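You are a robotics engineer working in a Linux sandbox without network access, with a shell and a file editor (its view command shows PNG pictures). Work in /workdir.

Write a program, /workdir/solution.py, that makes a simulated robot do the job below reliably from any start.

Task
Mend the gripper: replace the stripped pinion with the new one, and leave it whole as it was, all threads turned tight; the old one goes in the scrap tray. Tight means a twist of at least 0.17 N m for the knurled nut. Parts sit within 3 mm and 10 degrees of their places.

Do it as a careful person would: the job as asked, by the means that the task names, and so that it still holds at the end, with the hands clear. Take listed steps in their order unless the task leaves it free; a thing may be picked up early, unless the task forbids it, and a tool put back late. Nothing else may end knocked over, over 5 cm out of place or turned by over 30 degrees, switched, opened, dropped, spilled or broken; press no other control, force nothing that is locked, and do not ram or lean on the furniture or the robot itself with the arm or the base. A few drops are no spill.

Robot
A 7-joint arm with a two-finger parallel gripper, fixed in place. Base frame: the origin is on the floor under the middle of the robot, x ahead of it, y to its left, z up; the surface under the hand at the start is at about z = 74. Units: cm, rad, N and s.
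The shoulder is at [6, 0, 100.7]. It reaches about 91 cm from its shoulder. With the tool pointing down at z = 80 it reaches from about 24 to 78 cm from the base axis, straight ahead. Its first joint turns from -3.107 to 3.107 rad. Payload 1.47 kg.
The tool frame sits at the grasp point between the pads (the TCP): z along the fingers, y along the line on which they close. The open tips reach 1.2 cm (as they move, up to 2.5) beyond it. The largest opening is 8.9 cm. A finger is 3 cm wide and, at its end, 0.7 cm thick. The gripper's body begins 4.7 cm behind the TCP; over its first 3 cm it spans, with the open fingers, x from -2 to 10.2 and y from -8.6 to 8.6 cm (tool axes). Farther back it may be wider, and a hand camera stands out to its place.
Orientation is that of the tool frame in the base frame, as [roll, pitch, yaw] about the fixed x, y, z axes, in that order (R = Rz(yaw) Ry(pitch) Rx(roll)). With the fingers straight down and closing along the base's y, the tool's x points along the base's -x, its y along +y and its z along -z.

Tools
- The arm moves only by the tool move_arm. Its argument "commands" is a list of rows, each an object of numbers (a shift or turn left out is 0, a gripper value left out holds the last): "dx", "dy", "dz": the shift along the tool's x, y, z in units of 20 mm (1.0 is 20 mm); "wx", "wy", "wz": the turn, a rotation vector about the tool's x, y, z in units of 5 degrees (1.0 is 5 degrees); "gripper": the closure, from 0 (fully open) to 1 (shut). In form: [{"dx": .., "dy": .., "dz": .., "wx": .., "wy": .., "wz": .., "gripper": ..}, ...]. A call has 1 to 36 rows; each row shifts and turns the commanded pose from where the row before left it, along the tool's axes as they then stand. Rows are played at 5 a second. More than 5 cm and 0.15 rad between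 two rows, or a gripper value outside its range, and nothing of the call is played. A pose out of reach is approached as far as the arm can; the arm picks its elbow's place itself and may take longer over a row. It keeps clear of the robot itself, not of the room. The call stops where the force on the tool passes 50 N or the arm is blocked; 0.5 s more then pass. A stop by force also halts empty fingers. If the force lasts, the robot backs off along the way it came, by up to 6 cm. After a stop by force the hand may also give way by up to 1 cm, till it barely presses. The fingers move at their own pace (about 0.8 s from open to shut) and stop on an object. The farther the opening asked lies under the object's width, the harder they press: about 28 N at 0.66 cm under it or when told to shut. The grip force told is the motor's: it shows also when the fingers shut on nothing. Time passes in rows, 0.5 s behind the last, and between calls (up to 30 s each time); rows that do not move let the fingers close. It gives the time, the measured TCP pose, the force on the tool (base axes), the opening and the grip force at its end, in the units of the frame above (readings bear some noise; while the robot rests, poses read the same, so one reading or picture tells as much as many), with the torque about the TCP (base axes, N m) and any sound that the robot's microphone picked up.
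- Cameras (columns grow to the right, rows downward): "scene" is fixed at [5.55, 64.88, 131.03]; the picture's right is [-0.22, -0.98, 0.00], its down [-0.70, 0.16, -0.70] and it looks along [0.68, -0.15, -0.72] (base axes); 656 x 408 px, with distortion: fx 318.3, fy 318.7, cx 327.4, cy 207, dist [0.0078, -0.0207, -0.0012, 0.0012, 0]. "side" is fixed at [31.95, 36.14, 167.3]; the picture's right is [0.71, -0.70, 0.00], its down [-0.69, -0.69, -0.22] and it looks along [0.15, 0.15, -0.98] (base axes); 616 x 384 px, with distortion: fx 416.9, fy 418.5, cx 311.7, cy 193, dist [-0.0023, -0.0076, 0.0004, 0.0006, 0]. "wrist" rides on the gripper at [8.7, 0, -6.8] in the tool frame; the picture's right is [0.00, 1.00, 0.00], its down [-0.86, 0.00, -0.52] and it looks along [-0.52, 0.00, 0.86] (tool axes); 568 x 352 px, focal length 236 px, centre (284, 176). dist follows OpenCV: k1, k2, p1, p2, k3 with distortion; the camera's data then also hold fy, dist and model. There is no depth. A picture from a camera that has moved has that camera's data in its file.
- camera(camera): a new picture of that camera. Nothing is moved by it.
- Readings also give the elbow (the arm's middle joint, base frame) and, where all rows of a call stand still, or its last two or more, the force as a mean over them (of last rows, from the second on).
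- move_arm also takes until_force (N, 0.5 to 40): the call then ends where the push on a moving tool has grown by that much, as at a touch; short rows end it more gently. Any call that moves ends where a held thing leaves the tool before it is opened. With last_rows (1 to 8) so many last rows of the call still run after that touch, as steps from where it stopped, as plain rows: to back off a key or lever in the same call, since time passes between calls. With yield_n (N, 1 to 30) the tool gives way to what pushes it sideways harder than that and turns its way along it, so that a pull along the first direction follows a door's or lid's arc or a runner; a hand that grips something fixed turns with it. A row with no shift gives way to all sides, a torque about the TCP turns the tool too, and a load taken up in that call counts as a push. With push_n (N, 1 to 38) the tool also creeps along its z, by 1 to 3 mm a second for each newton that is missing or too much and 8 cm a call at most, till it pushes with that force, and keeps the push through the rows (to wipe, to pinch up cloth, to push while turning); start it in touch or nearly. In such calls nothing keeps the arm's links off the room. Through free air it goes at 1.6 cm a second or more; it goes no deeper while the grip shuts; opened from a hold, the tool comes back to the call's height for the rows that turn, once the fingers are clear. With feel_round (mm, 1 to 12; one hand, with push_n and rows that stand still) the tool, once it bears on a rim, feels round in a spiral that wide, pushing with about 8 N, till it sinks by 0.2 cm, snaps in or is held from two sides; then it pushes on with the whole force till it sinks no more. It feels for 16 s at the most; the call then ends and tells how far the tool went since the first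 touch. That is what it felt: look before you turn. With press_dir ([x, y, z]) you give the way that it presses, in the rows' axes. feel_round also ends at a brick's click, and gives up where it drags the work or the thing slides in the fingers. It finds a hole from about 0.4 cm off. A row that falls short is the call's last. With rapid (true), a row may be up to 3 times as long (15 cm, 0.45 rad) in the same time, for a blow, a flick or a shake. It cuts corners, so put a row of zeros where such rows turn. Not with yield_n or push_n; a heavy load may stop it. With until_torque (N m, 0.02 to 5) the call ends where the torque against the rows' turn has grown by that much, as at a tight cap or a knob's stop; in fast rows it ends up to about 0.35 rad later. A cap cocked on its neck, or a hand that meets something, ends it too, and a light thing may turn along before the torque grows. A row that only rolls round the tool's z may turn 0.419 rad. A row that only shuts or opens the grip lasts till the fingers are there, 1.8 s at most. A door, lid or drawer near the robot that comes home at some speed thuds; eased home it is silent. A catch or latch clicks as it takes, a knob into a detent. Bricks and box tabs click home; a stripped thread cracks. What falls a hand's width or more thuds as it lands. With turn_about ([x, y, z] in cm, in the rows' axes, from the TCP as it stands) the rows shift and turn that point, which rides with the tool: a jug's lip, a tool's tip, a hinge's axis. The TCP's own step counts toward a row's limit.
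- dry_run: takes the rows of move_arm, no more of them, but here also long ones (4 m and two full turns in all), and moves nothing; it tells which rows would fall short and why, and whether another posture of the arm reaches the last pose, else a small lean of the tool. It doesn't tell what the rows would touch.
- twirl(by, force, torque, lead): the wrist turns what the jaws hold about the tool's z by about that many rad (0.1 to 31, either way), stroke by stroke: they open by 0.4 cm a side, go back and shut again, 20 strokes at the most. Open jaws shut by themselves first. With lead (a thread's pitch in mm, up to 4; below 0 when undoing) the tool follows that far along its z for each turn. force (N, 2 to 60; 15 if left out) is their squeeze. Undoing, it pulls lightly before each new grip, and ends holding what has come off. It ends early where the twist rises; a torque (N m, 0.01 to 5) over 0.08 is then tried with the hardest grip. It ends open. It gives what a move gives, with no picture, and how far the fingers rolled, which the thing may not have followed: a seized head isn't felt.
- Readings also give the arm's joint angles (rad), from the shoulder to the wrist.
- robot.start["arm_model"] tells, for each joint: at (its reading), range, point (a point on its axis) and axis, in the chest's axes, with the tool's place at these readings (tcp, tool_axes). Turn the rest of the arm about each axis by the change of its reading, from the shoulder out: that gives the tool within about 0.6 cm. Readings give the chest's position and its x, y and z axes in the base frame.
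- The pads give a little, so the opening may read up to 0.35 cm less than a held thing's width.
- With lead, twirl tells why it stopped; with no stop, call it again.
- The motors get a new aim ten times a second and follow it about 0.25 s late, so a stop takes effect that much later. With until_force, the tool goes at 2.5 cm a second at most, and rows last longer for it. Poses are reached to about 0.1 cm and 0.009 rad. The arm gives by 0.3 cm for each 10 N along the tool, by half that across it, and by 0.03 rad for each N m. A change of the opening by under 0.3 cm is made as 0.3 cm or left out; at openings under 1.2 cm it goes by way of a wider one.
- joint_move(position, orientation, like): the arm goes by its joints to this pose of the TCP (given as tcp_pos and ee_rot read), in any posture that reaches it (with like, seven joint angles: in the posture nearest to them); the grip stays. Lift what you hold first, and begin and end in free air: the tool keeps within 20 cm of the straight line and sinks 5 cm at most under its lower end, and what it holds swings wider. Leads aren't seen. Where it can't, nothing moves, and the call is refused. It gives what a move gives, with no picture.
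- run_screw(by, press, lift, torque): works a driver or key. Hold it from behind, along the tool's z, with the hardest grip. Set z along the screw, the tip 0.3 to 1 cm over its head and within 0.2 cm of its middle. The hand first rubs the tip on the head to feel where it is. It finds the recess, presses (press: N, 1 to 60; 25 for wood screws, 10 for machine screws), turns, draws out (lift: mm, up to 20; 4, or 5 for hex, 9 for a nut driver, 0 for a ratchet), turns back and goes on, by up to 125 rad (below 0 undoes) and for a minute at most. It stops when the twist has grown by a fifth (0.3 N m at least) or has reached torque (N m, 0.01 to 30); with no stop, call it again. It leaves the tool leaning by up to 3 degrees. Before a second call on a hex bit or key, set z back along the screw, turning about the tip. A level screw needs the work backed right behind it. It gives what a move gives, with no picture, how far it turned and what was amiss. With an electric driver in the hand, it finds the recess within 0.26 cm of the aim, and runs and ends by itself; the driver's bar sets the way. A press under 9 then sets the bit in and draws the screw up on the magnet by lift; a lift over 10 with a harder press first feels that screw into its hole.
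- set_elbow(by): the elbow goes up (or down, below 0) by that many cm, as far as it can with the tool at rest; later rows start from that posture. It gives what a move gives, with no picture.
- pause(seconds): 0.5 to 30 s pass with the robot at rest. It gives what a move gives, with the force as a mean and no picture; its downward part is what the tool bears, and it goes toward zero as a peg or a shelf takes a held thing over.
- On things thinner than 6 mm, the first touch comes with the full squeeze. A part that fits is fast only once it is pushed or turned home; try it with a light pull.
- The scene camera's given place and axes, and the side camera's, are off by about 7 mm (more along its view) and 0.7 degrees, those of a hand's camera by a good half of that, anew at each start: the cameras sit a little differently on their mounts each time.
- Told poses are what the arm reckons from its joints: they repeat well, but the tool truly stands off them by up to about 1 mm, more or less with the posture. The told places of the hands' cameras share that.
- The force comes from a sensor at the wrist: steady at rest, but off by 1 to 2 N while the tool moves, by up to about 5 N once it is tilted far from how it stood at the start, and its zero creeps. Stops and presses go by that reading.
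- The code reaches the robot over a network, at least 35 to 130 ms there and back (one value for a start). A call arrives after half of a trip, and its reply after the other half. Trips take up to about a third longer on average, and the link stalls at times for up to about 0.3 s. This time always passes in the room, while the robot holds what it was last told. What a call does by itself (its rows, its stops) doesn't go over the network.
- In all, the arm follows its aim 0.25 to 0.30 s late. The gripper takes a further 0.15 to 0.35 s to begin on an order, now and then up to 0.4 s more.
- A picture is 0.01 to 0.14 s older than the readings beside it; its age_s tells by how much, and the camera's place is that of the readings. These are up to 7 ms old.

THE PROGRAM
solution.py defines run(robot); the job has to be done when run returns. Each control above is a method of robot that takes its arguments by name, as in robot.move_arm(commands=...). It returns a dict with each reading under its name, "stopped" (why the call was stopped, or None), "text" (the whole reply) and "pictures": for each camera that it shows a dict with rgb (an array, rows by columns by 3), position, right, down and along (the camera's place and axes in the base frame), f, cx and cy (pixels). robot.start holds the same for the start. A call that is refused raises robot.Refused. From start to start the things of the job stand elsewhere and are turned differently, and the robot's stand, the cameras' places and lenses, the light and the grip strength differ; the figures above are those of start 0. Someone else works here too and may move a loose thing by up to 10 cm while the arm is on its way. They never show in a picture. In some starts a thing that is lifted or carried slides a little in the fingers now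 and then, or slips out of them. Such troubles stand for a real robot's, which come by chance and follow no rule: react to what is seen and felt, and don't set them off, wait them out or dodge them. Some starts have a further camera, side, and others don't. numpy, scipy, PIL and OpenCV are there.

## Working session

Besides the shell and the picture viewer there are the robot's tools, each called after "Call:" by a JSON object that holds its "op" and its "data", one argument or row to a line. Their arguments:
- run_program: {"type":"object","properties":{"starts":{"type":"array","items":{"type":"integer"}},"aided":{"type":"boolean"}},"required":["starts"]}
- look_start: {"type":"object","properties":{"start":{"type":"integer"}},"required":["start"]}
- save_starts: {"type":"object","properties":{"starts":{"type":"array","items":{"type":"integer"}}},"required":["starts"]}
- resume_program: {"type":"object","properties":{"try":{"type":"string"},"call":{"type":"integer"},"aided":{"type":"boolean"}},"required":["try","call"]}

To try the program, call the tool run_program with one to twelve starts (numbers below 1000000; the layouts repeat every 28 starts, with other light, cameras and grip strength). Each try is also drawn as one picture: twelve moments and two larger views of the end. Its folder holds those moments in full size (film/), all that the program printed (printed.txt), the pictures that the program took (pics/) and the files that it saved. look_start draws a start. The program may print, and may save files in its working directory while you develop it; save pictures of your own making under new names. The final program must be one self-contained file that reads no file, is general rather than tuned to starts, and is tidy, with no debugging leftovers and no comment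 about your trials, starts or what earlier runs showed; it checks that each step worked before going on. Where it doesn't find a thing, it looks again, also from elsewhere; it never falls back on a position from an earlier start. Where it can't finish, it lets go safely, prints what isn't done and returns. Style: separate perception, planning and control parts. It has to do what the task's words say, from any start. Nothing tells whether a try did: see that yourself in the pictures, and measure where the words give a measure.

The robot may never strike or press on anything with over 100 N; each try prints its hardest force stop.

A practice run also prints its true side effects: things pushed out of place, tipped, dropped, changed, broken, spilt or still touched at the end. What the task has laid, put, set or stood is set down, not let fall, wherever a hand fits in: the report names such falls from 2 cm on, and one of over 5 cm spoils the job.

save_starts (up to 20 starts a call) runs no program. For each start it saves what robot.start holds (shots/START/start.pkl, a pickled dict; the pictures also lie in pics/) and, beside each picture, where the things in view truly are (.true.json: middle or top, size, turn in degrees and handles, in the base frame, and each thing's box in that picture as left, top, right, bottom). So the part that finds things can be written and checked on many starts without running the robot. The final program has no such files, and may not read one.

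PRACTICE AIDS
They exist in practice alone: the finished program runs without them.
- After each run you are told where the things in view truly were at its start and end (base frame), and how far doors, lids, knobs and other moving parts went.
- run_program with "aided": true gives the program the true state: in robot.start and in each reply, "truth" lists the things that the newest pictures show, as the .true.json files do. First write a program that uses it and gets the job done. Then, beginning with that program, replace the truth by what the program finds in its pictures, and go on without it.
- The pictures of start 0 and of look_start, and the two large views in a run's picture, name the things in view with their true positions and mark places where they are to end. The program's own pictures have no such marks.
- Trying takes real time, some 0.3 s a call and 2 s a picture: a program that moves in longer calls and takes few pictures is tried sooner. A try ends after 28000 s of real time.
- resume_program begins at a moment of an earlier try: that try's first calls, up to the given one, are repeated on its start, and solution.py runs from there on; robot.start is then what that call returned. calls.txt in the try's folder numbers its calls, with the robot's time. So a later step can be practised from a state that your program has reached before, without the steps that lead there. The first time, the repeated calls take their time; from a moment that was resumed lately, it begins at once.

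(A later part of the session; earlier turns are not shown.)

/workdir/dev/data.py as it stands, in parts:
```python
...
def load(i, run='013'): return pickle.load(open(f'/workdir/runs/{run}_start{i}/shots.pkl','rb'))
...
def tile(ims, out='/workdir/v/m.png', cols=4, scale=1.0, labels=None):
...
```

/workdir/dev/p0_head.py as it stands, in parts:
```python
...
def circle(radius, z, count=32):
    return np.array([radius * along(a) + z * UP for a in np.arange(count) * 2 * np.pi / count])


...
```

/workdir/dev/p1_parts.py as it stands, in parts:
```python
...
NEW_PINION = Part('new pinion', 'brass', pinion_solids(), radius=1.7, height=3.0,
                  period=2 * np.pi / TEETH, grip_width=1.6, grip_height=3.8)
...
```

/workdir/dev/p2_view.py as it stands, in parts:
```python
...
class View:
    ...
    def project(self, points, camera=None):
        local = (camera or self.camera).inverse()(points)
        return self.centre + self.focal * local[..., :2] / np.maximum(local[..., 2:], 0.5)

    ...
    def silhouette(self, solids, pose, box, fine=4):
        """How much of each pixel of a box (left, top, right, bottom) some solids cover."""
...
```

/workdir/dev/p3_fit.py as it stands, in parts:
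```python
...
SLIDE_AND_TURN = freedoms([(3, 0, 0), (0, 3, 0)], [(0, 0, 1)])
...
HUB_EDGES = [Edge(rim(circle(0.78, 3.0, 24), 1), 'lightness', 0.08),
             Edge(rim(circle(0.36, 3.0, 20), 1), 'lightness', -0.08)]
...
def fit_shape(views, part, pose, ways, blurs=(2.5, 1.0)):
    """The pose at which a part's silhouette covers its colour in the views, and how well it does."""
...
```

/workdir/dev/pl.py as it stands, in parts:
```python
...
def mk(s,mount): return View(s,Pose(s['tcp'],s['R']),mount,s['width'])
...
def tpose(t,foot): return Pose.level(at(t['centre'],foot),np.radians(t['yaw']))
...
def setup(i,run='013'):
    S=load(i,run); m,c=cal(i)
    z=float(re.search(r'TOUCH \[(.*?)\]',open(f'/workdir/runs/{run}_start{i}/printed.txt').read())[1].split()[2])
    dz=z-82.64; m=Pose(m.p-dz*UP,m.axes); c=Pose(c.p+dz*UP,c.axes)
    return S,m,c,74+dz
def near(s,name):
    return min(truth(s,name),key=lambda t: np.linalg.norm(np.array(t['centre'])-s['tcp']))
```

```bash
cd /workdir; cat dev/ctl_b.py dev/job_b.py
```

```text
import pickle
import numpy as np, cv2
from scipy.spatial.transform import Rotation

UP = np.array([0.0, 0.0, 1.0])
def wrap(a, period=2 * np.pi): return (a + period / 2) % period - period / 2
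def along(a): return np.array([np.cos(a), np.sin(a), 0.0])
def spin(v): return Rotation.from_rotvec(v).as_matrix()
def tool_axes(heading, tilt=(0, 0, 0)):
    c, s = np.cos(heading), np.sin(heading)
    return spin(tilt) @ np.array([[c, s, 0], [s, -c, 0], [0, 0, -1.0]])
def at(p, z): return np.array([p[0], p[1], z], float)
def closure(opening): return float(np.clip(1 - opening / 8.9, 0, 1))
def row(R0, p0, R1, p1):
    v = [*(R0.T @ (p1 - p0) / 2), *(Rotation.from_matrix(R0.T @ R1).as_rotvec(degrees=True) / 5)]
    return dict(zip(('dx', 'dy', 'dz', 'wx', 'wy', 'wz'), map(float, v)))

class Arm:
    def __init__(self, robot):
        self.robot = robot
        self.shoulder = np.array(robot.start['chest position']) + np.array(robot.start['arm_model']['point'][0])
        self.shots = []
        self.read(robot.start); self.adopt()
    def read(self, reply):
        self.reply = reply
        self.pos = np.array(reply['tcp_pos'], float)
        self.axes = Rotation.from_euler('xyz', reply['ee_rot']).as_matrix()
        self.width = reply['gripper_width']
        return reply
    def azimuth(self, p): return np.arctan2(p[1] - self.shoulder[1], p[0] - self.shoulder[0])
    def adopt(self):
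        z = self.axes[:, 2]
        axis = np.cross(-UP, z); n = np.linalg.norm(axis)
        self.tilt = axis * (np.arcsin(min(n, 1)) / n if n > 1e-9 else 0)
        x = spin(-self.tilt) @ self.axes[:, 0]
        self.heading = self.unwound(np.arctan2(x[1], x[0]), self.pos, self.reply['joint angles'][6])
        self.aim = self.pos.copy()
    def unwound(self, heading, p, roll=0.0):
        az = self.azimuth(p)
        return az - roll - wrap(az - roll - heading)
    def stretch(self, p, tilt):
        z = spin(tilt) @ -UP
        w = p - 24.68 * z - self.shoulder
        side = w - (w @ z) * z
        return np.linalg.norm(w - 7.6 * side / np.linalg.norm(side))
    def tilt_for(self, p, limit=63.8):
        axis = np.cross(-UP, along(self.azimuth(p)))
        for a in np.arange(0, 0.9, 0.02):
            if self.stretch(p, a * axis) <= limit: break
        return a * axis
    def rows(self, p, heading, tilt, step):
        turn = abs(heading - self.heading) + np.linalg.norm(tilt - self.tilt)
        n = int(np.ceil(max(np.linalg.norm(p - self.aim) / step, turn / 0.14, 1)))
        way = [(tool_axes(self.heading + (heading - self.heading) * t, self.tilt + (tilt - self.tilt) * t), self.aim + (p - self.aim) * t) for t in np.linspace(0, 1, n + 1)]
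        return [row(*a, *b) for a, b in zip(way, way[1:])]
    def roll_rows(self, heading):
        n = int(np.ceil(abs(heading - self.heading) / 0.4))
        return [{'wz': float(np.degrees(self.heading - heading) / n / 5)} for _ in range(n)]
    def go(self, p, heading=None, tilt=None, step=3.0, opening=None, still=1, **kw):
        p = np.array(p, float)
        heading = self.heading if heading is None else self.unwound(heading, p)
        tilt = self.tilt_for(p) if tilt is None else np.array(tilt, float)
        rows = []
        if abs(heading - self.heading) > 0.3 and np.linalg.norm(p - self.aim) < 8 and np.linalg.norm(self.tilt) < 1e-6:
            rows = self.roll_rows(heading); self.heading = heading
        rows += self.rows(p, heading, tilt, step) + [{'dx': 0.0}] * still
        if opening is not None: rows[0]['gripper'] = closure(opening)
        start = self.aim
        for i in range(0, len(rows), 36):
            r = self.read(self.robot.move_arm(commands=rows[i:i + 36], **kw))
            if r['stopped'] or 'short' in r['text']: break
        self.heading, self.tilt, self.aim = heading, tilt, p
        if r['stopped'] and 'until_force' in kw:
            d = p - start; self.aim = start + d * np.clip((self.pos - start) @ d / (d @ d), 0, 1)
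        elif r['stopped'] or 'short' in r['text']:
            print('!!', r['text']); self.adopt()
        eo = Rotation.from_matrix(self.axes @ tool_axes(self.heading, self.tilt).T).as_rotvec()
        print(f"go {np.round(p,2)} err {np.round(self.pos-p,2)} {eo.round(3)} tilt {np.linalg.norm(tilt):.2f} q3 {r['joint angles'][2]} q7 {r['joint angles'][6]} F {r['contact_force']} w {self.width} t {r['clock']} {(r['stopped'] or '')[:70]}", [(k, r[k]) for k in r if 'sound' in k or 'hear' in k])
        return r
    def settle(self, p):
        R = tool_axes(self.heading, self.tilt)
        for _ in range(3):
            e = (p - self.pos) * [1, 1, 0]
            turn = Rotation.from_matrix(R @ self.axes.T).as_rotvec()
            if np.linalg.norm(e) < 0.04 and np.linalg.norm(turn) < 0.005: break
            R1 = spin(turn) @ R
            rows = [row(R, 0 * UP, R1, 0.4 * UP + e), row(R1, 0 * UP, R1, -0.4 * UP), {'dx': 0.0}, {'dx': 0.0}]
            self.read(self.robot.move_arm(commands=rows))
            print('  settle', np.round(e, 2), turn.round(3), '->', np.round(p - self.pos, 2), Rotation.from_matrix(R @ self.axes.T).as_rotvec().round(3))
        self.aim = at(p, self.aim[2])
    def grip(self, opening):
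        r = self.read(self.robot.move_arm(commands=[{'gripper': closure(opening)}]))
        print('grip', opening, self.width, r['grasp_force'], r['contact_force'])
    def look(self, tag):
        r = self.robot.camera(camera='wrist')
        pic = dict(r['pictures']['wrist'], tcp=self.pos.copy(), R=self.axes.copy(), truth=r.get('truth'), width=self.width, tag=tag, q=self.reply['joint angles'])
        self.shots.append(pic)
        return r
class Lost(Exception): pass
class Job:
    def __init__(s, robot):
        s.robot = robot; s.a = Arm(robot); s.known = {}; s.note(robot.start); s.held = None
    def note(s, r):
        for n in set(t['name'] for t in r['truth']):
            L = [t for t in r['truth'] if t['name'] == n]
            new = [t for t in L if 'centre' in t] or [dict(t, centre=t['top']) for t in L if 'top' in t]
            if n in s.known and n != getattr(s, 'held', None):
                for t in new:
                    if len(new) <= len(s.known[n]) and min(np.linalg.norm(np.subtract(t['centre'], o['centre'])[:2]) for o in s.known[n]) > 0.8:
                        print('MOVED', n, [o['centre'] for o in s.known[n]], t['centre'], t.get('yaw'), t.get('tilt'), 'hand', s.a.pos, s.a.reply['clock'])
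            if n == 'knurled nut' and len(new) == 1 and len(s.known.get(n, [])) == 2:
                new = new + [max(s.known[n], key=lambda o: np.linalg.norm(np.subtract(o['centre'], new[0]['centre'])))]
            s.known[n] = new
    def look(s, tag):
        r = s.a.look(tag); s.note(r); return r
    def nearest(s, name, p):
        return min(s.known[name], key=lambda t: np.linalg.norm(np.subtract(t['centre'], p)[:2]))
    def inhand(s, name, tag):
        s.held = name; s.look(tag); a = s.a
        t = s.nearest(name, a.pos); rel = a.axes.T @ (np.array(t['centre']) - a.pos)
        print('   INHAND', tag, rel.round(2), 'yaw', round(wrap(t['yaw'] - np.degrees(a.heading), 360), 1), 'tilt', t['tilt'], 'w', a.width, t['centre'], a.reply['clock'])
        if a.width < 1.0 or np.linalg.norm(rel) > 4:
            a.read(s.robot.pause(seconds=2)); print('    ', a.reply['text'])
            a.go(at(a.pos, 88), opening=8.9); s.look('lost'); s.note(s.robot.camera(camera='scene'))
            print('LOST', name, tag, s.known[name]); s.held = None; raise Lost(name)
        return t
    def freemap(s):
        g = np.arange(-30, 30.1, 0.5); X, Y = np.meshgrid(s.c[0] + g, s.c[1] + g)
        P = np.dstack([X, Y, 74 + 0 * X]); seen = np.zeros(X.shape, bool); bad = seen.copy()
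        for pic in s.a.shots[:6]:
            im = cv2.GaussianBlur(pic['rgb'].astype(np.float32), (0, 0), 0.7) + 2
            ch = np.log(im[..., [0, 2]] / im[..., 1:2]); gr = (ch[..., 0] < -0.1) & (ch[..., 1] < 0) & (im[..., 1] > 50)
            m = np.median(ch[:220][gr[:220]], 0); ok = np.linalg.norm(ch - m, axis=2) < 0.1
            ok = cv2.erode(ok.astype(np.uint8), np.ones((3, 3)))
            d = P - pic['position']; z = d @ pic['along']
            u = pic['cx'] + pic['f'] * (d @ pic['right']) / z; v = pic['cy'] + pic['f'] * (d @ pic['down']) / z
            ins = (z > 1) & (u > 0) & (u < 567) & (v > 0) & (v < 215)
            val = cv2.remap(ok, u.astype(np.float32), v.astype(np.float32), cv2.INTER_NEAREST) > 0
            seen |= ins & val; bad |= ins & ~val
        free = seen & ~bad
        s.clear = cv2.distanceTransform(np.pad(free, 1).astype(np.uint8), cv2.DIST_L2, 5)[1:-1, 1:-1] * 0.5; s.P = P
        cv2.imwrite('free.png', (s.clear * 25).clip(0, 255).astype(np.uint8))
    def spot(s, radius, taken):
        P = s.P; cl = s.clear.copy()
        for q, rr in taken: cl = np.minimum(cl, np.linalg.norm((P - q)[..., :2], axis=2) - rr)
        r = np.linalg.norm((P - s.a.shoulder)[..., :2], axis=2)
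        cost = np.linalg.norm((P - s.c)[..., :2], axis=2) + 20 * np.maximum(radius + 1.5 - cl, 0) + 1000 * ((r < 36) | (r > 68))
        i = np.unravel_index(cost.argmin(), cost.shape); p = P[i]
        print('spot', p, cl[i], cost[i]); taken.append((p, radius)); return p
    def setdown(s, name, p, z, heading, opening):
        a = s.a
        a.go(at(p, 85), heading); s.inhand(name, name + ' carried')
        a.go(at(p, z + 1.5)); a.go(at(p, z - 0.6), step=0.2, until_force=3, still=0)
        s.inhand(name, name + ' down')
        a.grip(opening); a.go(at(p, 83)); s.look(name + ' parked'); s.held = None
        a.go(at(p, 85))
    def pick(s, name, p, z, psi, opening):
        a = s.a
        for i in range(4):
            t = s.nearest(name, p); p = np.array(t['centre'])
            if t['tilt'] > 10 or p[2] > 76.2: raise RuntimeError('not upright on table %s' % t)
            heading = a.azimuth(p) + psi if psi is not None else a.azimuth(p) + wrap(np.radians(t['yaw'] + 90) - a.azimuth(p), np.pi)
            a.go(at(a.pos, max(85, a.pos[2]))); a.go(at(p, 85), heading, opening=opening); s.look(name + ' above')
            if np.linalg.norm(np.subtract(s.nearest(name, p)['centre'], p)[:2]) > 0.5: continue
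            tilt = a.tilt_for(at(p, z + 2))
            a.go(at(p, 81), tilt=tilt); s.look(name + ' near')
            if np.linalg.norm(np.subtract(s.nearest(name, p)['centre'], p)[:2]) > 0.5: continue
            q = p - 1.8 * tool_axes(a.heading, tilt)[:, 2] * [1, 1, 0]
            a.go(at(q, z + 2), tilt=tilt); a.settle(q)
            a.go(at(q, z), step=0.5, until_force=6, tilt=tilt); a.grip(0)
            if a.width > 1: break
            s.look('missed')
        s.inhand(name, name + ' gripped')
        a.go(at(q, z + 2), step=1, tilt=tilt); s.inhand(name, name + ' lifted')
        a.go(at(q, 85))
        return tilt
    def insert(s, name, side, z0, z1, period):
        a = s.a; tilt = (0, 0, 0)
        a.go(at(s.c + side * 5.6 * s.ex, 85), s.back, tilt=tilt); t = s.inhand(name, name + ' over'); s.body()
        p = s.c + side * 5.6 * s.ex
        d = np.radians(wrap(s.yaw - t['yaw'], period)) if period else 0
        off = spin(d * UP) @ (np.array(t['centre']) - a.pos) * [1, 1, 0]
        a.go(at(p - off, z0), a.heading + d, tilt=tilt, step=1); a.settle(p - off); t = s.inhand(name, name + ' aligned')
        a.go(at(p - off, z1 - 0.5), step=0.2, until_force=4, still=0, tilt=tilt); t = s.inhand(name, name + ' pushed')
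        if a.pos[2] > z1 + 0.3:
            print('STUCK', name, a.pos[2] - z1)
            r = a.read(s.robot.move_arm(commands=[{'dx': 0.0}] * 10, push_n=6, feel_round=3)); print(r['text']); a.adopt()
            s.inhand(name, name + ' felt')
            if a.pos[2] > z1 + 0.3 and period == 30:
                r = a.read(s.robot.move_arm(commands=[{'wz': 0.3}] * 5 + [{'wz': -0.3}] * 10 + [{'wz': 0.3}] * 5, push_n=4)); print(r['text']); a.adopt()
                s.inhand(name, name + ' twisted')
            if a.pos[2] > z1 + 0.3: raise RuntimeError('stuck')
    def body(s):
        b = s.known['gripper body'][0]; y = np.radians(b['yaw']); s.yaw = b['yaw']
        s.ex, s.ey = along(y), along(y + np.pi / 2); s.back = y + np.pi / 2
        s.c = np.array(b['centre']) + 2.095 * s.ey
    def mv(s, rows, **kw):
        r = s.a.read(s.robot.move_arm(commands=rows, **kw))
        print('mv', len(rows), r['tcp_pos'], r['joint angles'][6], 'F', r['contact_force'], r['torque'], r['gripper_width'], r['clock'], r['stopped']); return r
    def undo(s, n):
        a = s.a; az = a.azimuth(n); w = float(np.degrees(0.4) / 5)
        a.go(at(n, 83.2), az - 2.0, opening=3.4); a.settle(n); a.go(at(n, 81.45), step=0.5, until_force=6)
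        for k in range(14):
            s.mv([{'gripper': 1.0}] + ([{'wz': -w / 4}] * 4 + [{'wz': -w}] * 9 if k == 0 else [{'wz': -w}] * 10)); a.heading += 4.0
            if k >= 9:
                z = a.aim[2]
                if not a.go(at(n, z + 0.5), step=0.2, until_force=4, tilt=(0, 0, 0))['stopped']: print('OFF after', k + 1); return
                a.go(at(n, z))
            dz = 0.064 if k < 9 else 0
            s.mv([{'gripper': closure(3.4)}] + [{'wz': w}] * 10 + [{'dz': -dz / 2}]); a.heading -= 4.0; a.aim = a.aim + dz * UP
        raise RuntimeError('nut stays')
    def tighten(s, n):
        a = s.a; az = a.azimuth(n); w = float(np.degrees(0.4) / 5)
        a.grip(3.4); a.go(at(n, 83.2), tilt=(0, 0, 0)); s.look('nut set'); a.go(at(n, 83.2), az + 2.0); a.settle(n); a.go(at(n, 82.0), step=0.5, until_force=6)
        for k in range(8):
            r = s.mv([{'gripper': 1.0}] + [{'wz': w}] * 10, until_torque=0.08); a.heading -= 4.0
            print('    nut', s.nearest_in(r))
            if r['stopped']: a.adopt(); break
            s.mv([{'gripper': closure(3.4)}] + [{'wz': -w}] * 10 + [{'dz': 0.032}]); a.heading += 4.0; a.aim = a.aim - 0.064 * UP
        for i in range(4):
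            r = a.read(s.robot.twirl(by=20, force=20, lead=1.0, torque=0.25)); a.adopt()
            print('twirl', r['tcp_pos'], r['ee_rot'], r['joint angles'], r['gripper_width'], r['fingers rolled'], r['strokes'], r['stopped'], r['clock'])
            if r['stopped']: return
        raise RuntimeError('twirl')
    def nearest_in(s, r):
        L = [t for t in r['truth'] if t['name'] == 'knurled nut']
        return L and min(L, key=lambda t: np.linalg.norm(np.subtract(t['centre'], s.a.pos)))
    def retry(s, first, again):
        for i in range(3):
            try: return (again if i else first)()
            except Lost: pass
        raise RuntimeError('lost thrice')
    def run(s):
        a = s.a
        if 'gripper cover' not in s.known: s.note(s.robot.camera(camera='scene'))
        c = s.c = np.array(s.known['gripper cover'][0]['centre']); az = a.azimuth(c)
        a.go(at(a.pos, max(a.pos[2], 103)))
        for h in (-2.0, 0, 2.0):
            a.go(at(c - 6 * along(az), 103), az + h); s.look('survey')
        for h, z in ((2.0, 92), (0, 92), (-2.0, 92), (-2.0, 85), (-0.7, 85), (0.7, 85), (2.0, 85)):
            a.go(at(c, z), az + h, still=2); s.look('calib')
        s.body(); s.freemap(); c = s.c
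        a.go(at(c, 84), s.back, opening=0); a.grip(0)
        a.go(at(c, 82), step=0.2, until_force=3, still=0); print('TOUCH', a.pos, a.reply['contact_force'])
        a.go(at(c, 85), opening=4.0)
        taken = []
        cspot = s.spot(7.0, taken); nspots = []
        N = 'knurled nut'; C = 'gripper cover'; O = 'stripped pinion'
        for side in (1, -1):
            n = s.c + side * 5.6 * s.ex
            a.go(at(n, 85), s.back, opening=4.0); s.look('nut on'); s.body(); n = s.c + side * 5.6 * s.ex
            s.undo(n); q = s.spot(2.5, taken); nspots.append(q)
            try:
                s.inhand(N, 'nut off'); a.go(at(n, 85), step=1); s.inhand(N, 'nut lifted')
                s.setdown(N, q, 76.75, a.azimuth(q) + 1.5, 4.0)
            except Lost: nspots[-1] = np.array(s.nearest(N, a.pos)['centre'])
        a.go(at(s.c, 85), s.back, opening=4.4); s.look('cover on'); s.body(); c = s.c; a.go(at(c, 83.2)); a.settle(c)
        a.go(at(c, 81.4), step=0.5, until_force=6); a.grip(0); s.inhand(C, 'cover gripped on')
        try:
            a.go(at(c, 85), step=0.5); s.inhand(C, 'cover off')
            s.setdown(C, cspot, 77.1, s.back, 4.4)
        except Lost: pass
        a.go(at(c, 85), s.back, opening=3.2); s.look('old on'); a.go(at(c, 83.2)); a.settle(c)
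        a.go(at(c, 81.0), step=0.5, until_force=6); a.grip(0); s.inhand(O, 'old gripped')
        try:
            a.go(at(c, 85), step=0.5); s.inhand(O, 'old off')
            p = np.array(s.known['scrap tray'][0]['centre']); p = p - 1.5 * along(a.azimuth(p))
            a.go(at(p, 85), a.azimuth(p) + 2.3); s.look('tray above')
            p = np.array(s.known['scrap tray'][0]['centre']); p = p - 1.5 * along(a.azimuth(p))
            s.setdown(O, p, 78.2, a.azimuth(p) + 2.3, 3.2)
        except Lost: pass
        def new():
            p = np.array(s.known['pinion'][0]['centre'])
            tilt = s.pick('pinion', p, 77.8, 2.3, 3.4)
            if np.linalg.norm(tilt) > 0.01:
                p = a.pos; q = s.spot(2.5, taken); dh = a.azimuth(q) - a.azimuth(p); t2 = spin(dh * UP) @ tilt
                a.go(at(q, 85), a.heading + dh, tilt=t2); s.inhand('pinion', 'pinion leaned'); a.go(at(q, 77), tilt=t2, step=0.3, until_force=3, still=0); a.grip(3.4); a.go(at(q, 85)); s.look('pinion again')
                s.pick('pinion', q, 77.8, 1.5, 3.4)
            s.insert('pinion', 0, 83.3, 81.0, 30); a.grip(3.2); a.go(at(s.c, 85), s.back); s.look('new on'); s.held = None
        s.retry(new, new)
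        def cover():
            s.pick(C, cspot, 77.1, None, 4.4)
            s.insert(C, 0, 83.9, 81.4, 180); a.grip(4.4); a.go(at(s.c, 85)); s.look('cover back'); s.held = None
        s.retry(cover, cover)
        for side, p in zip((1, -1), nspots):
            def nut():
                s.pick(N, p, 76.75, 1.5, 4.0); s.insert(N, side, 83.3, 82.05, 0)
            s.retry(nut, nut)
            n = s.c + side * 5.6 * s.ex
            s.tighten(n)
            a.go(at(n, 85), tilt=(0, 0, 0)); s.look('nut back'); s.held = None
        a.go(at(s.c, 90), s.back, opening=8.9); s.look('final'); print('DONE')
def run(robot):
    j = Job(robot)
    try: j.run()
    except Exception as e:
        import traceback; print('FAILED', traceback.format_exc())
        j.a.go(at(j.a.pos, 92), opening=8.9); j.look('fail')
    finally: pickle.dump(j.a.shots, open('shots.pkl', 'wb'))
```

```bash
cd /workdir; cat dev/pl.py dev/data.py dev/t5.py dev/t6.py dev/sheet.py
```

```text
import os
for f in ('p0_head.py','p1_parts.py','p2_view.py','p3_fit.py'): exec(compile(open('/workdir/dev/'+f).read(),f,'exec'))
from data import *
import pickle, time
np.set_printoptions(precision=3,suppress=True,linewidth=220)
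def mk(s,mount): return View(s,Pose(s['tcp'],s['R']),mount,s['width'])
def mount0(s): return Pose(s['tcp'],s['R']).inverse()@told_camera(s)
def tpose(t,foot): return Pose.level(at(t['centre'],foot),np.radians(t['yaw']))
def cal(i):
    d=pickle.load(open('/workdir/dev/cal.pkl','rb'))[i]; return Pose(*d[0]),Pose(*d[1])
import re
def setup(i,run='013'):
    S=load(i,run); m,c=cal(i)
    z=float(re.search(r'TOUCH \[(.*?)\]',open(f'/workdir/runs/{run}_start{i}/printed.txt').read())[1].split()[2])
    dz=z-82.64; m=Pose(m.p-dz*UP,m.axes); c=Pose(c.p+dz*UP,c.axes)
    return S,m,c,74+dz
def near(s,name):
    return min(truth(s,name),key=lambda t: np.linalg.norm(np.array(t['centre'])-s['tcp']))
import pickle, numpy as np, cv2, glob
STARTS=[1,3,4,5,6,7,8,9,10,11,12,27]
def load(i, run='013'): return pickle.load(open(f'/workdir/runs/{run}_start{i}/shots.pkl','rb'))
def truth(s,name): return [t for t in s['truth'] if t['name']==name and 'centre' in t]
def tile(ims, out='/workdir/v/m.png', cols=4, scale=1.0, labels=None):
    L=[]
    for k,im in enumerate(ims):
        im=np.clip(im,0,255).astype(np.uint8)
        if im.ndim==2: im=np.dstack([im]*3)
        im=cv2.resize(im[:,:,::-1].copy(),None,fx=scale,fy=scale,interpolation=cv2.INTER_CUBIC)
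        if L and im.shape!=L[0].shape: im=cv2.resize(im,L[0].shape[1::-1])
        if labels: cv2.putText(im,str(labels[k]),(5,18),0,0.55,(0,255,255),2)
        L.append(im)
    while len(L)%cols: L.append(np.zeros_like(L[0]))
    cv2.imwrite(out,np.vstack([np.hstack(L[i:i+cols]) for i in range(0,len(L),cols)]))
def bytag(tag, crop=None, k=0, starts=STARTS):
    ims=[];lab=[]
    for i in starts:
        L=[s for s in load(i) if s['tag']==tag]
        if len(L)>k:
            im=L[k]['rgb']
            ims.append(im if crop is None else im[crop[1]:crop[3],crop[0]:crop[2]]); lab.append(f'{i} {tag}')
    return ims,lab
from pl import *
out={}
for i in STARTS:
    S=load(i); m=mount0(S[0]); t0=time.time()
    V=[mk(s,m) for s in S[:10]]; t1=time.time()
    t=tpose(truth(S[0],'gripper cover')[0],78.3)
    F=[find_upright(v,COVER,74,78.3) for v in V[:3]]; t2=time.time()
    c=F[2][0][0]
    m2,c2,q=calibrate(V,m,c); t3=time.time()
    out[i]=((m2.p,m2.axes),(c2.p,c2.axes))
    print(i,[[(round(float(apart(p.p,t.p)),2),round(o,2)) for p,o in f] for f in F],m2.p-m.p,np.degrees(turn_of(m2.axes@m.axes.T)),c2.p-t.p,np.degrees(wrap(c2.yaw-t.yaw,np.pi)).round(2),q.round(2),np.diff([t0,t1,t2,t3]).round(2))
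    for part,name in ((TRAY,'scrap tray'),(NEW_PINION,'pinion')):
        t=np.array(truth(S[2],name)[0]['centre'])
        print('     ',name,[[(round(float(apart(p.p,t)),2),round(o,2)) for p,o in find_upright(v,part,74)] for v in V])
pickle.dump(out,open('cal.pkl','wb'))
from pl import *
import sys
R={}
def add(k,*v): R.setdefault(k,[]).append(np.concatenate([np.ravel(a) for a in v]))
def diff(a,b,frame=None):
    d=(frame if frame is not None else b.axes).T@(a.p-b.p); return [d[0],d[1],np.degrees(wrap(a.yaw-b.yaw,np.pi))]
for i in STARTS:
    S,m,c,T=setup(i); ref=c; last={}
    for s in S[10:]:
        tag=s['tag']; v=mk(s,m); tool=v.tool
        b=truth(s,'gripper body')
        if tag in ('nut on','cover on','cover back','nut back','nut set','knurled nut over'):
            p,q=fit_edges([v],COVER_EDGES,ref,SLIDE_AND_TURN); add('cover:'+tag,diff(p,ref),q); ref=p
            for side in (-1,1):
                if tag in('cover on','cover back') or (tag=='knurled nut over' and apart(ref([side*5.6,0,0]),tool.p)<2):
                    s0=Pose(ref([side*5.6,0,1.8]),ref.axes); p,q=fit_edges([v],STUD_EDGES,s0,SLIDE,(2,1.5)); d=tool.axes.T@(p.p-s0.p); add('stud:'+tag,d[:2]*[1,np.sign((tool.axes.T@(s0.p-tool.p))[1]) if tag!='knurled nut over' else 1],q)
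            if tag=='cover on': body=ref
        if i!=27 and tag in ('old on','old off','pinion over','pinion aligned','pinion pushed','new on','gripper cover over','cover off'):
            if 'cover' in tag: v.hide(COVER.solids,tool@Pose(3.1*UP,tool_flip:=spin([np.pi,0,0])@spin(np.pi/2*UP)))
            p,q=fit_edges([v],BODY_EDGES,body,SLIDE_AND_TURN); add('body:'+tag,diff(p,body,tool.axes),q)
            if tag=='old on': body=p
            last['body']=p
        for name,part,pre in (('knurled nut',NUT,'knurled nut'),('pinion',NEW_PINION,'pinion'),('gripper cover',COVER,'gripper cover')):
            if tag in (pre+' above',pre+' near'):
                t=near(s,name)
                if apart(t['centre'],s['tcp'])>1: continue
                F=find_upright(v,part,T,near=s['tcp'],within=3)
                if not F: print('none',i,tag); continue
                p,o=F[0]; p0=p
                if part is NEW_PINION:
                    p,o=fit_shape([v],part,best_phase(v,part,p),SLIDE_AND_TURN,(1.0,)); add('phase:'+tag,np.degrees(wrap(p.yaw-np.radians(t['yaw']),np.pi/6)),o); p0=p
                    p2,q=fit_edges([v],HUB_EDGES,p,SLIDE,(2,1.5)); add('hub-shape:'+tag,diff(p2,p,tool.axes),q)
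                else:
                    p,q=fit_edges([v],NUT_EDGES if part is NUT else COVER_EDGES,p,SLIDE if part is NUT else SLIDE_AND_TURN,(3,1.5)); add('edge-shape:'+tag,diff(p,p0,tool.axes),o,q)
                if 'near' in tag and name in last: add('near-above:'+tag,diff(p,last[name],tool.axes)[:2])
                last[name]=p
            if tag in (pre+' gripped',pre+' lifted',pre+' over',pre+' aligned',pre+' pushed',pre+' felt') and s['width']>1 and name in last and i!=27:
                t=near(s,name)
                if 'gripped' in tag: g=tool.inverse()@last[name]; g.p[1]=0; last['g']=g
                p=tool@last['g']; X,Y,Z=tool.axes.T
                if part is NEW_PINION:
                    p,q=fit_shape([v],part,best_phase(v,part,p),freedoms([X,.1*Y],[Z])); add('phase:'+tag,np.degrees(wrap(p.yaw-np.radians(t['yaw']),np.pi/6)),q)
                    p2,q2=fit_edges([v],HUB_EDGES,p,freedoms([X,.1*Y]),(2,1.5)); add('hub-shape:'+tag,diff(p2,p,tool.axes)[:2],q2)
                    p2,q2=fit_shape([v],part,p,freedoms([X,.1*Y,Z],[Z,.2*Y])); add('full:'+tag,tool.axes.T@(p2.p-p.p),np.degrees(tool.axes.T@turn_of(p2.axes@p.axes.T)),q2)
                elif part is NUT: p,q=fit_edges([v],NUT_EDGES,p,freedoms([X,.1*Y]))
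                else: p,q=fit_edges([v],COVER_EDGES,p,freedoms([X,.1*Y,Z],[Z,.2*Y,.01*X]))
                g=tool.inverse()@p; add('hand:'+tag,g.p-last['g'].p,g.p[1],q)
                if part is NEW_PINION and tag=='pinion pushed' and s['tcp'][2]<81.3: add('seated',diff(p,last['body'],tool.axes)[:2])
                if 'gripped' in tag: last['g']=g
for k in sorted(R):
    a=np.array(R[k]); print(k.ljust(32),len(a),'med',np.median(a,0).round(2),'mad',(1.48*np.median(abs(a-np.median(a,0)),0)).round(2),'min',a.min(0).round(2),'max',a.max(0).round(2))
import sys,pickle,cv2,numpy as np
def sheet(shots, idx, out, cols=3, scale=1.0, crop=None, ims=None):
    L=[]
    for k,i in enumerate(idx):
        im=(shots[i]['rgb'] if ims is None else ims[k])[:,:,::-1].copy()
        if crop: im=im[crop[1]:crop[3],crop[0]:crop[2]]
        im=cv2.resize(im,None,fx=scale,fy=scale,interpolation=cv2.INTER_CUBIC)
        cv2.putText(im,f"{i} {shots[i].get('tag','')}",(5,18),0,0.55,(0,255,255),2); L.append(im)
    while len(L)%cols: L.append(np.zeros_like(L[0]))
    cv2.imwrite(out,np.vstack([np.hstack(L[i:i+cols]) for i in range(0,len(L),cols)]))
if __name__=='__main__':
    s=pickle.load(open(sys.argv[1],'rb'))
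    crop=None if sys.argv[4]=='-' else tuple(map(int,sys.argv[4].split(',')))
    idx=[]
    for a in sys.argv[5:]:
        if '-' in a: x,y=a.split('-'); idx+=range(int(x),int(y)+1)
        else: idx.append(int(a))
    sheet(s,idx,'v/m.png',int(sys.argv[2]),float(sys.argv[3]),crop)
```

View /workdir/start0/pics/000_scene.png

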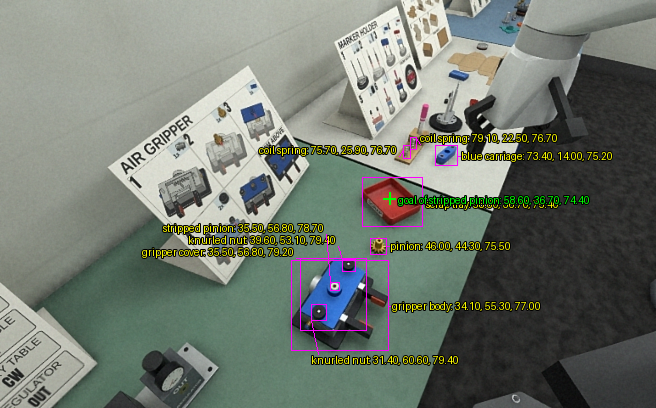

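```bash
cd /workdir; python3 - <<'E'
import pickle
S=pickle.load(open('runs/013_start3/shots.pkl','rb'))
print([(i,s['tag']) for i,s in enumerate(S)])
E
python3 dev/sheet.py runs/013_start3/shots.pkl 3 1.0 - 0-2 5 10 11 ; ls shots/0 shots/1; cat shots/0/pics/*wrist*.true.json | head -80
```

```text
[(0, 'survey'), (1, 'survey'), (2, 'survey'), (3, 'calib'), (4, 'calib'), (5, 'calib'), (6, 'calib'), (7, 'calib'), (8, 'calib'), (9, 'calib'), (10, 'nut on'), (11, 'nut off'), (12, 'nut lifted'), (13, 'knurled nut carried'), (14, 'knurled nut down'), (15, 'knurled nut parked'), (16, 'nut on'), (17, 'nut off'), (18, 'nut lifted'), (19, 'knurled nut carried'), (20, 'knurled nut down'), (21, 'knurled nut parked'), (22, 'cover on'), (23, 'cover gripped on'), (24, 'cover off'), (25, 'gripper cover carried'), (26, 'gripper cover down'), (27, 'gripper cover parked'), (28, 'old on'), (29, 'old gripped'), (30, 'old off'), (31, 'tray above'), (32, 'stripped pinion carried'), (33, 'stripped pinion down'), (34, 'stripped pinion parked'), (35, 'pinion above'), (36, 'pinion near'), (37, 'pinion gripped'), (38, 'pinion lifted'), (39, 'pinion over'), (40, 'pinion aligned'), (41, 'pinion pushed'), (42, 'new on'), (43, 'gripper cover above'), (44, 'gripper cover near'), (45, 'gripper cover gripped'), (46, 'gripper cover lifted'), (47, 'gripper cover over'), (48, 'gripper cover aligned'), (49, 'gripper cover pushed'), (50, 'cover back'), (51, 'knurled nut above'), (52, 'knurled nut near'), (53, 'knurled nut gripped'), (54, 'knurled nut lifted'), (55, 'knurled nut over'), (56, 'knurled nut aligned'), (57, 'knurled nut pushed'), (58, 'nut set'), (59, 'nut back'), (60, 'knurled nut above'), (61, 'knurled nut near'), (62, 'knurled nut gripped'), (63, 'knurled nut lifted'), (64, 'knurled nut over'),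 (65, 'knurled nut aligned'), (66, 'knurled nut pushed'), (67, 'nut set'), (68, 'nut back'), (69, 'final')]
shots/0:
pics
start.pkl

shots/1:
pics
start.pkl
{"time_s": 0.0, "things": [{"name": "gripper body", "centre": [34.1, 55.3, 77.0], "size": [16.0, 14.2, 6.1], "yaw": -42.0, "tilt": 0, "foot_top_z": [74.0, 80.1], "box": [444, 0, 568, 117]}, {"name": "pinion", "centre": [46.0, 44.3, 75.5], "size": [3.4, 3.4, 3.0], "yaw": -44.0, "tilt": 0, "foot_top_z": [74.0, 77.0], "box": [387, 114, 414, 138]}, {"name": "gripper cover", "centre": [35.5, 56.8, 79.2], "size": [13.2, 6.8, 1.8], "yaw": -42.0, "tilt": 0, "foot_top_z": [78.3, 80.1], "box": [482, 1, 568, 111]}, {"name": "knurled nut", "centre": [31.4, 60.6, 79.4], "size": [2.4, 2.4, 1.5], "yaw": -42.0, "tilt": 0, "foot_top_z": [78.7, 80.2]}, {"name": "knurled nut", "centre": [39.6, 53.1, 79.4], "size": [2.4, 2.4, 1.5], "yaw": -42.0, "tilt": 0, "foot_top_z": [78.7, 80.2], "box": [497, 76, 527, 100]}, {"name": "stripped pinion", "centre": [35.5, 56.8, 78.7], "size": [3.4, 3.4, 3.0], "yaw": -42.0, "tilt": 0, "foot_top_z": [77.2, 80.2], "box": [562, 41, 568, 55]}, {"name": "scrap tray", "top": [58.6, 36.7, 74.4], "size": [11.2, 9.2], "yaw": -162.0}, {"name": "scrap tray", "centre": [58.6, 36.7, 75.4], "size": [12.0, 10.0, 2.8], "yaw": -162.0, "tilt": 0, "foot_top_z": [74.0, 76.8], "box": [302, 161, 375, 235]}, {"name": "coil spring", "centre": [75.7, 25.9, 76.7], "size": [1.3, 1.2, 3.6], "yaw": -45.0, "tilt": 0, "foot_top_z": [74.9, 78.5], "box": [274, 262, 280, 280]}, {"name": "blue carriage", "centre": [73.4, 14.0, 75.2], "size": [8.0, 2.6, 2.4], "yaw": -57.0, "tilt": 0, "foot_top_z": [74.0, 76.4], "box": [200, 243, 237, 271]}, {"name": "coil spring", "centre": [79.1, 22.5, 76.7], "size": [1.3, 1.2, 3.6], "yaw": -45.0, "tilt":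 0, "foot_top_z": [74.9, 78.5], "box": [258, 272, 265, 290]}]}
```

View /workdir/v/m.png

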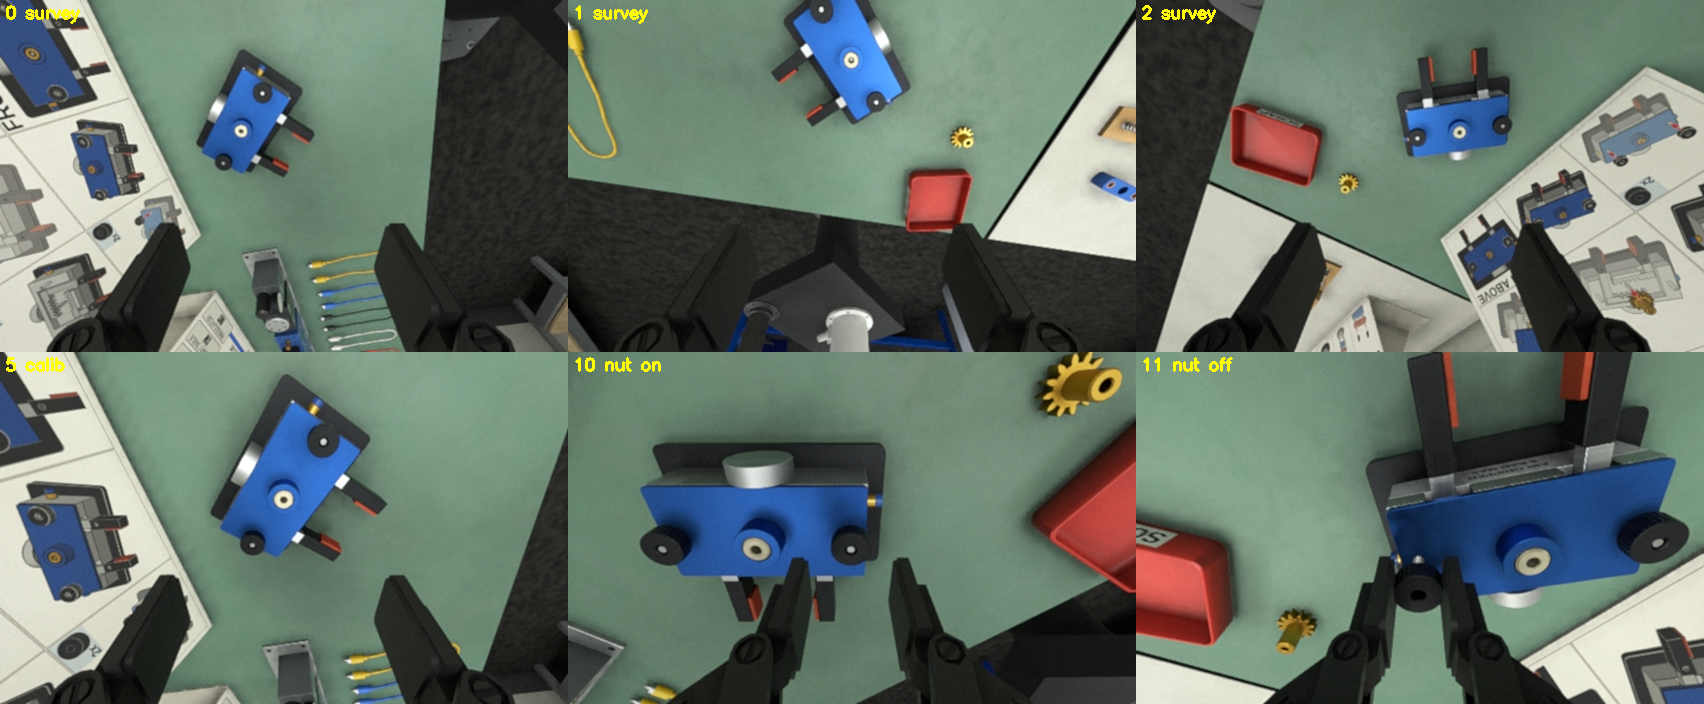

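```bash
cd /workdir/dev; cat > t7.py <<'E'
from pl import *
ims=[];lab=[]
for i in (3,5,8):
    S,m,c,T=setup(i)
    for tag in ('pinion above','pinion near','pinion over','pinion aligned'):
        s=[s for s in S if s['tag']==tag][-1]; v=mk(s,m); t=near(s,'pinion')
        p=tpose(t,t['centre'][2]-1.5+T-74)
        p,o=fit_shape([v],NEW_PINION,p,SLIDE_AND_TURN)
        u=v.project(p([0,0,1.5])).astype(int); box=np.array([u[0]-45,u[1]-45,u[0]+45,u[1]+45])
        im=cv2.resize(s['rgb'][box[1]:box[3],box[0]:box[2]],None,fx=5,fy=5,interpolation=cv2.INTER_CUBIC)
        sil=cv2.resize(v.silhouette(NEW_PINION.solids,p,box),None,fx=5,fy=5,interpolation=cv2.INTER_CUBIC)>0.5
        cs=cv2.findContours(sil.astype(np.uint8),cv2.RETR_LIST,cv2.CHAIN_APPROX_NONE)[0]
        cv2.drawContours(im,cs,-1,(255,0,255),1)
        for e in HUB_EDGES:
            for q in v.project(p(e.segments[:,0])): cv2.circle(im,tuple(np.rint((q-box[:2]+0.5)*5-0.5).astype(int).tolist()),1,(0,255,255),-1)
        ims.append(im); lab.append(f'{i} {tag} {o:.2f}')
tile(ims,labels=lab)
E
python3 t7.py
```

```text
(no output)
```

View /workdir/v/m.png

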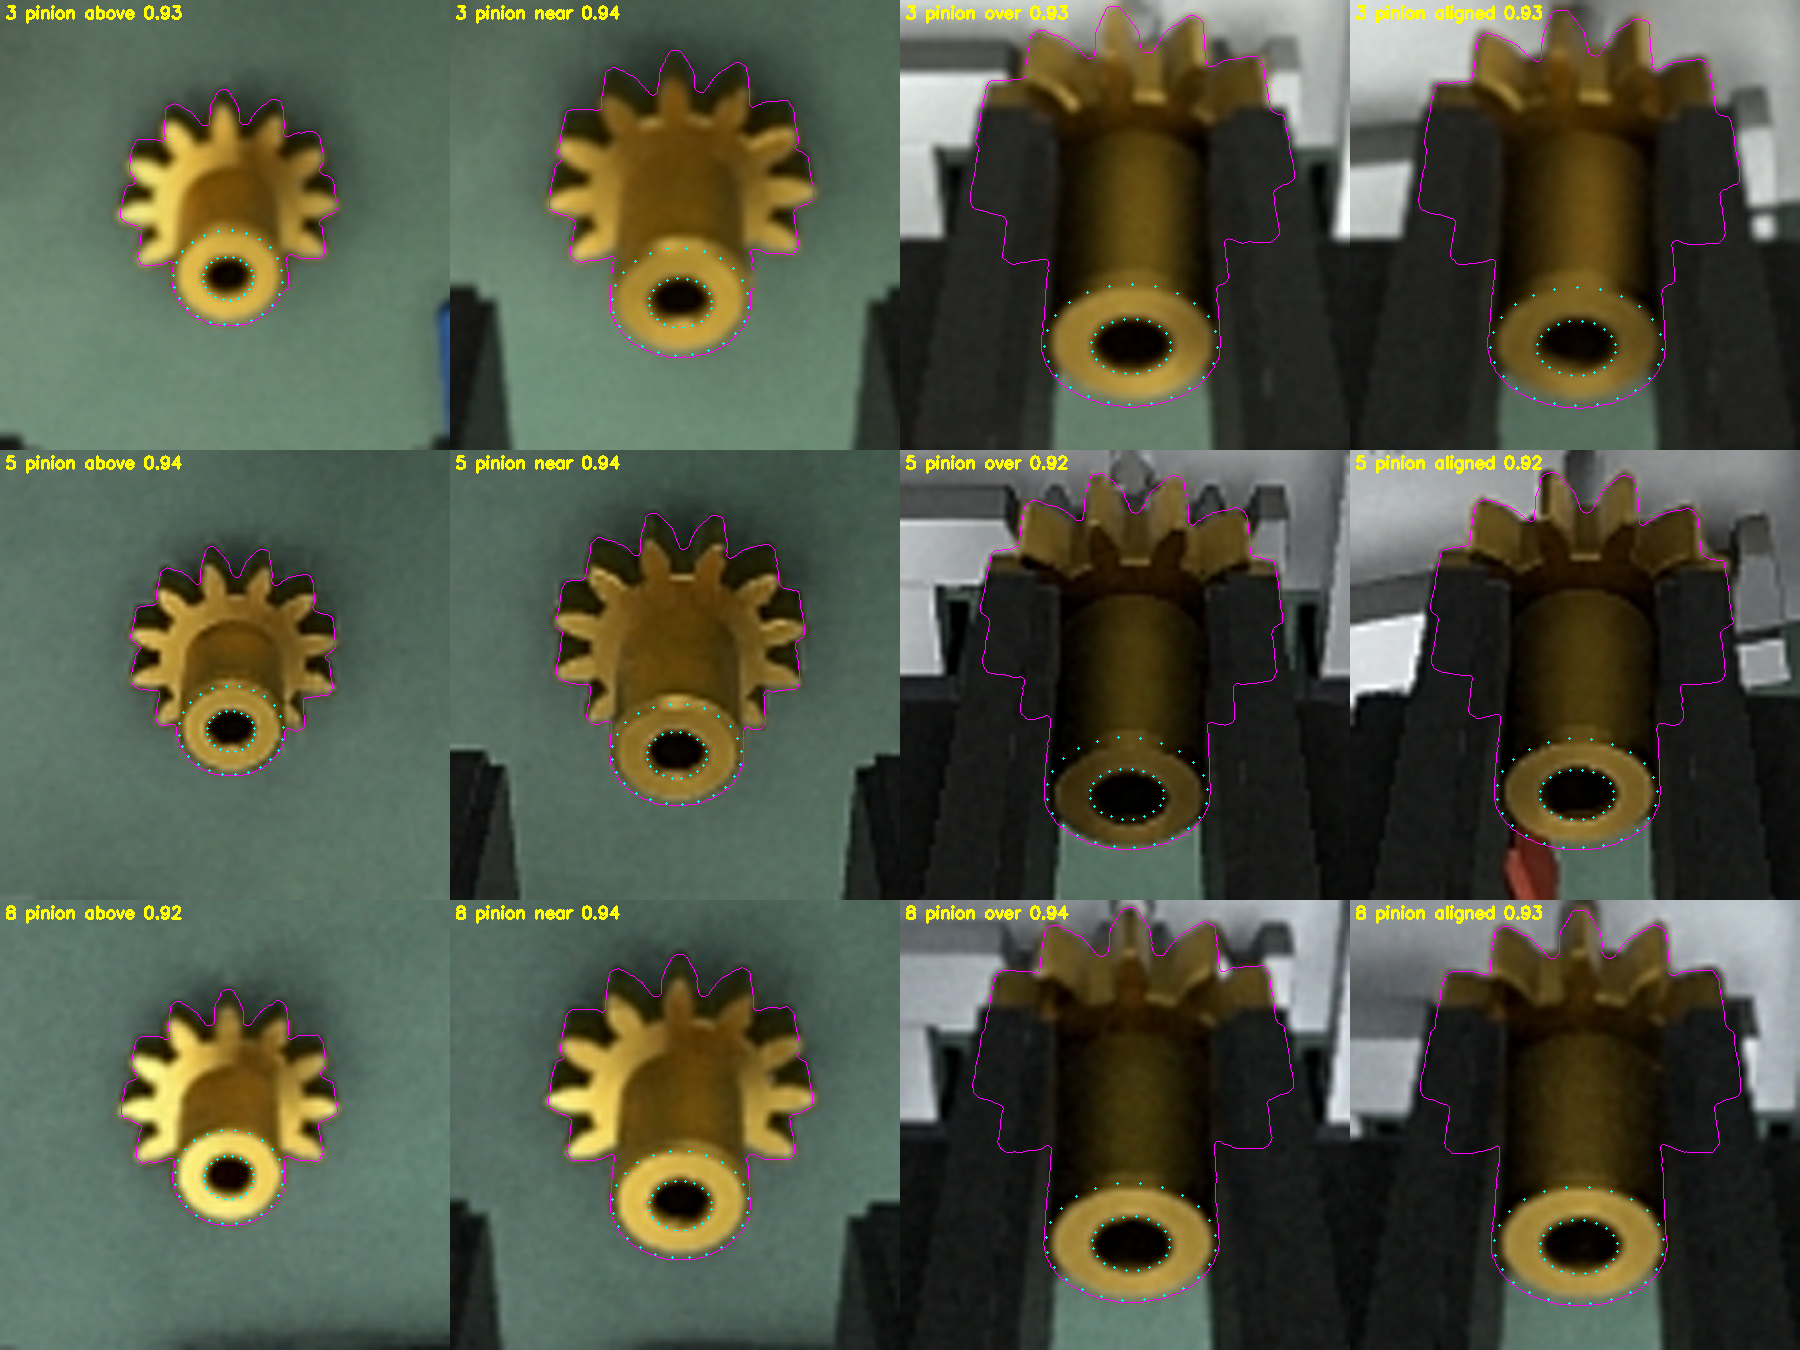

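```bash
cd /workdir; for i in 1 3 4 5 6 7 8 9 10 11 12 27; do echo == $i; grep INHAND runs/013_start$i/printed.txt | python3 -c "
import sys,re
prev=None
for l in sys.stdin:
    m=re.match(r'\s+INHAND (.*?) \[(.*?)\] yaw (\S+) tilt (\S+) w (\S+)',l)
    tag=m[1]; rel=list(map(float,m[2].split())); yaw=float(m[3]); tilt=float(m[4])
    key=tag.split()[-1]
    if prev and key not in('gripped','off','on') or (prev and tag in('cover off','old off')):
        d=max(abs(a-b) for a,b in zip(rel,prev[0]))
        if d>0.17 or abs(yaw-prev[1])>1.6 or tilt>1: print(tag,prev,'->',rel,yaw,tilt,m[5])
    prev=(rel,yaw,tilt)
"; done
```

```text
== 1
knurled nut felt ([-0.04, -0.01, 1.91], -69.0, 0.0) -> [-0.06, -0.03, 1.93] -71.2 0.0 2.32
== 3
pinion over ([0.06, 0.05, 2.23], 123.7, 0.0) -> [0.06, -0.02, 2.25] 127.0 0.0 1.58
== 4
== 5
gripper cover pushed ([-0.03, 0.04, 2.21], -90.0, 0.0) -> [-0.07, -0.01, 2.19] -90.0 5.0 2.79
knurled nut over ([-0.01, -0.02, 2.02], -95.3, 1.0) -> [-0.06, -0.01, 2.05] -100.0 0.0 2.37
== 6
== 7
gripper cover carried ([-0.03, 0.05, 2.24], -90.0, 0.0) -> [-0.05, 0.08, 2.35] -94.0 0.0 2.82
stripped pinion carried ([-0.01, 0.14, 2.26], -90.0, 0.0) -> [-0.15, -0.13, 2.24] -90.4 0.0 1.6
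pinion over ([0.01, -0.11, 2.35], 166.2, 0.0) -> [0.01, 0.09, 3.06] 165.0 0.0 1.57
pinion aligned ([0.01, 0.09, 3.06], 165.0, 0.0) -> [0.14, 0.13, 2.97] 165.0 2.0 1.57
pinion pushed ([0.14, 0.13, 2.97], 165.0, 2.0) -> [0.13, 0.12, 2.97] 165.0 2.0 1.57
pinion twisted ([0.17, 0.07, 3.01], 165.2, 1.0) -> [0.13, 0.06, 2.96] 162.7 0.0 1.57
== 8
pinion lifted ([0.04, -0.02, 2.27], -46.0, 6.0) -> [0.03, -0.02, 2.29] -46.0 6.0 1.57
pinion leaned ([0.03, -0.02, 2.29], -46.0, 6.0) -> [0.09, 0.02, 2.29] -45.6 6.0 1.57
== 9
knurled nut felt ([0.04, -0.04, 1.98], -97.0, 1.0) -> [0.06, -0.05, 1.94] -103.0 0.0 2.3
== 10
knurled nut carried ([-0.05, 0.05, 1.92], -78.8, 1.0) -> [-0.05, 0.02, 1.95] -75.6 0.0 2.31
pinion over ([-0.0, -0.03, 2.29], -116.8, 0.0) -> [-15.86, 15.89, 9.55] 27.0 0.0 0.0
gripper cover pushed ([-0.02, 0.03, 2.15], -90.0, 0.0) -> [-0.0, 0.05, 2.15] -90.0 4.0 2.8
== 11
stripped pinion carried ([-0.06, 0.06, 2.31], -90.0, 0.0) -> [-0.11, -0.02, 2.29] -89.6 5.0 1.58
stripped pinion down ([-0.11, -0.02, 2.29], -89.6, 5.0) -> [-0.12, -0.05, 2.34] -89.6 4.0 1.58
knurled nut felt ([0.15, 0.02, 1.93], -84.0, 1.0) -> [0.18, -0.03, 1.97] -82.3 0.0 2.38
== 12
gripper cover pushed ([-0.01, 0.02, 2.29], -90.0, 0.0) -> [0.01, 0.01, 2.26] -90.0 2.0 2.79
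== 27
cover off ([0.04, -0.07, 2.2], -89.0, 0.0) -> [-0.09, -0.03, 5.55] -88.9 0.0 0.0
old off ([-0.08, 0.01, 2.52], -91.0, 0.0) -> [-0.08, -0.01, 6.31] -92.0 0.0 2.81
pinion lifted ([0.15, 0.02, 2.51], 60.1, 14.0) -> [0.21, -0.02, 2.4] 60.1 13.0 1.61
pinion leaned ([0.21, -0.02, 2.4], 60.1, 13.0) -> [0.18, -0.03, 2.45] 59.7 13.0 1.61
```

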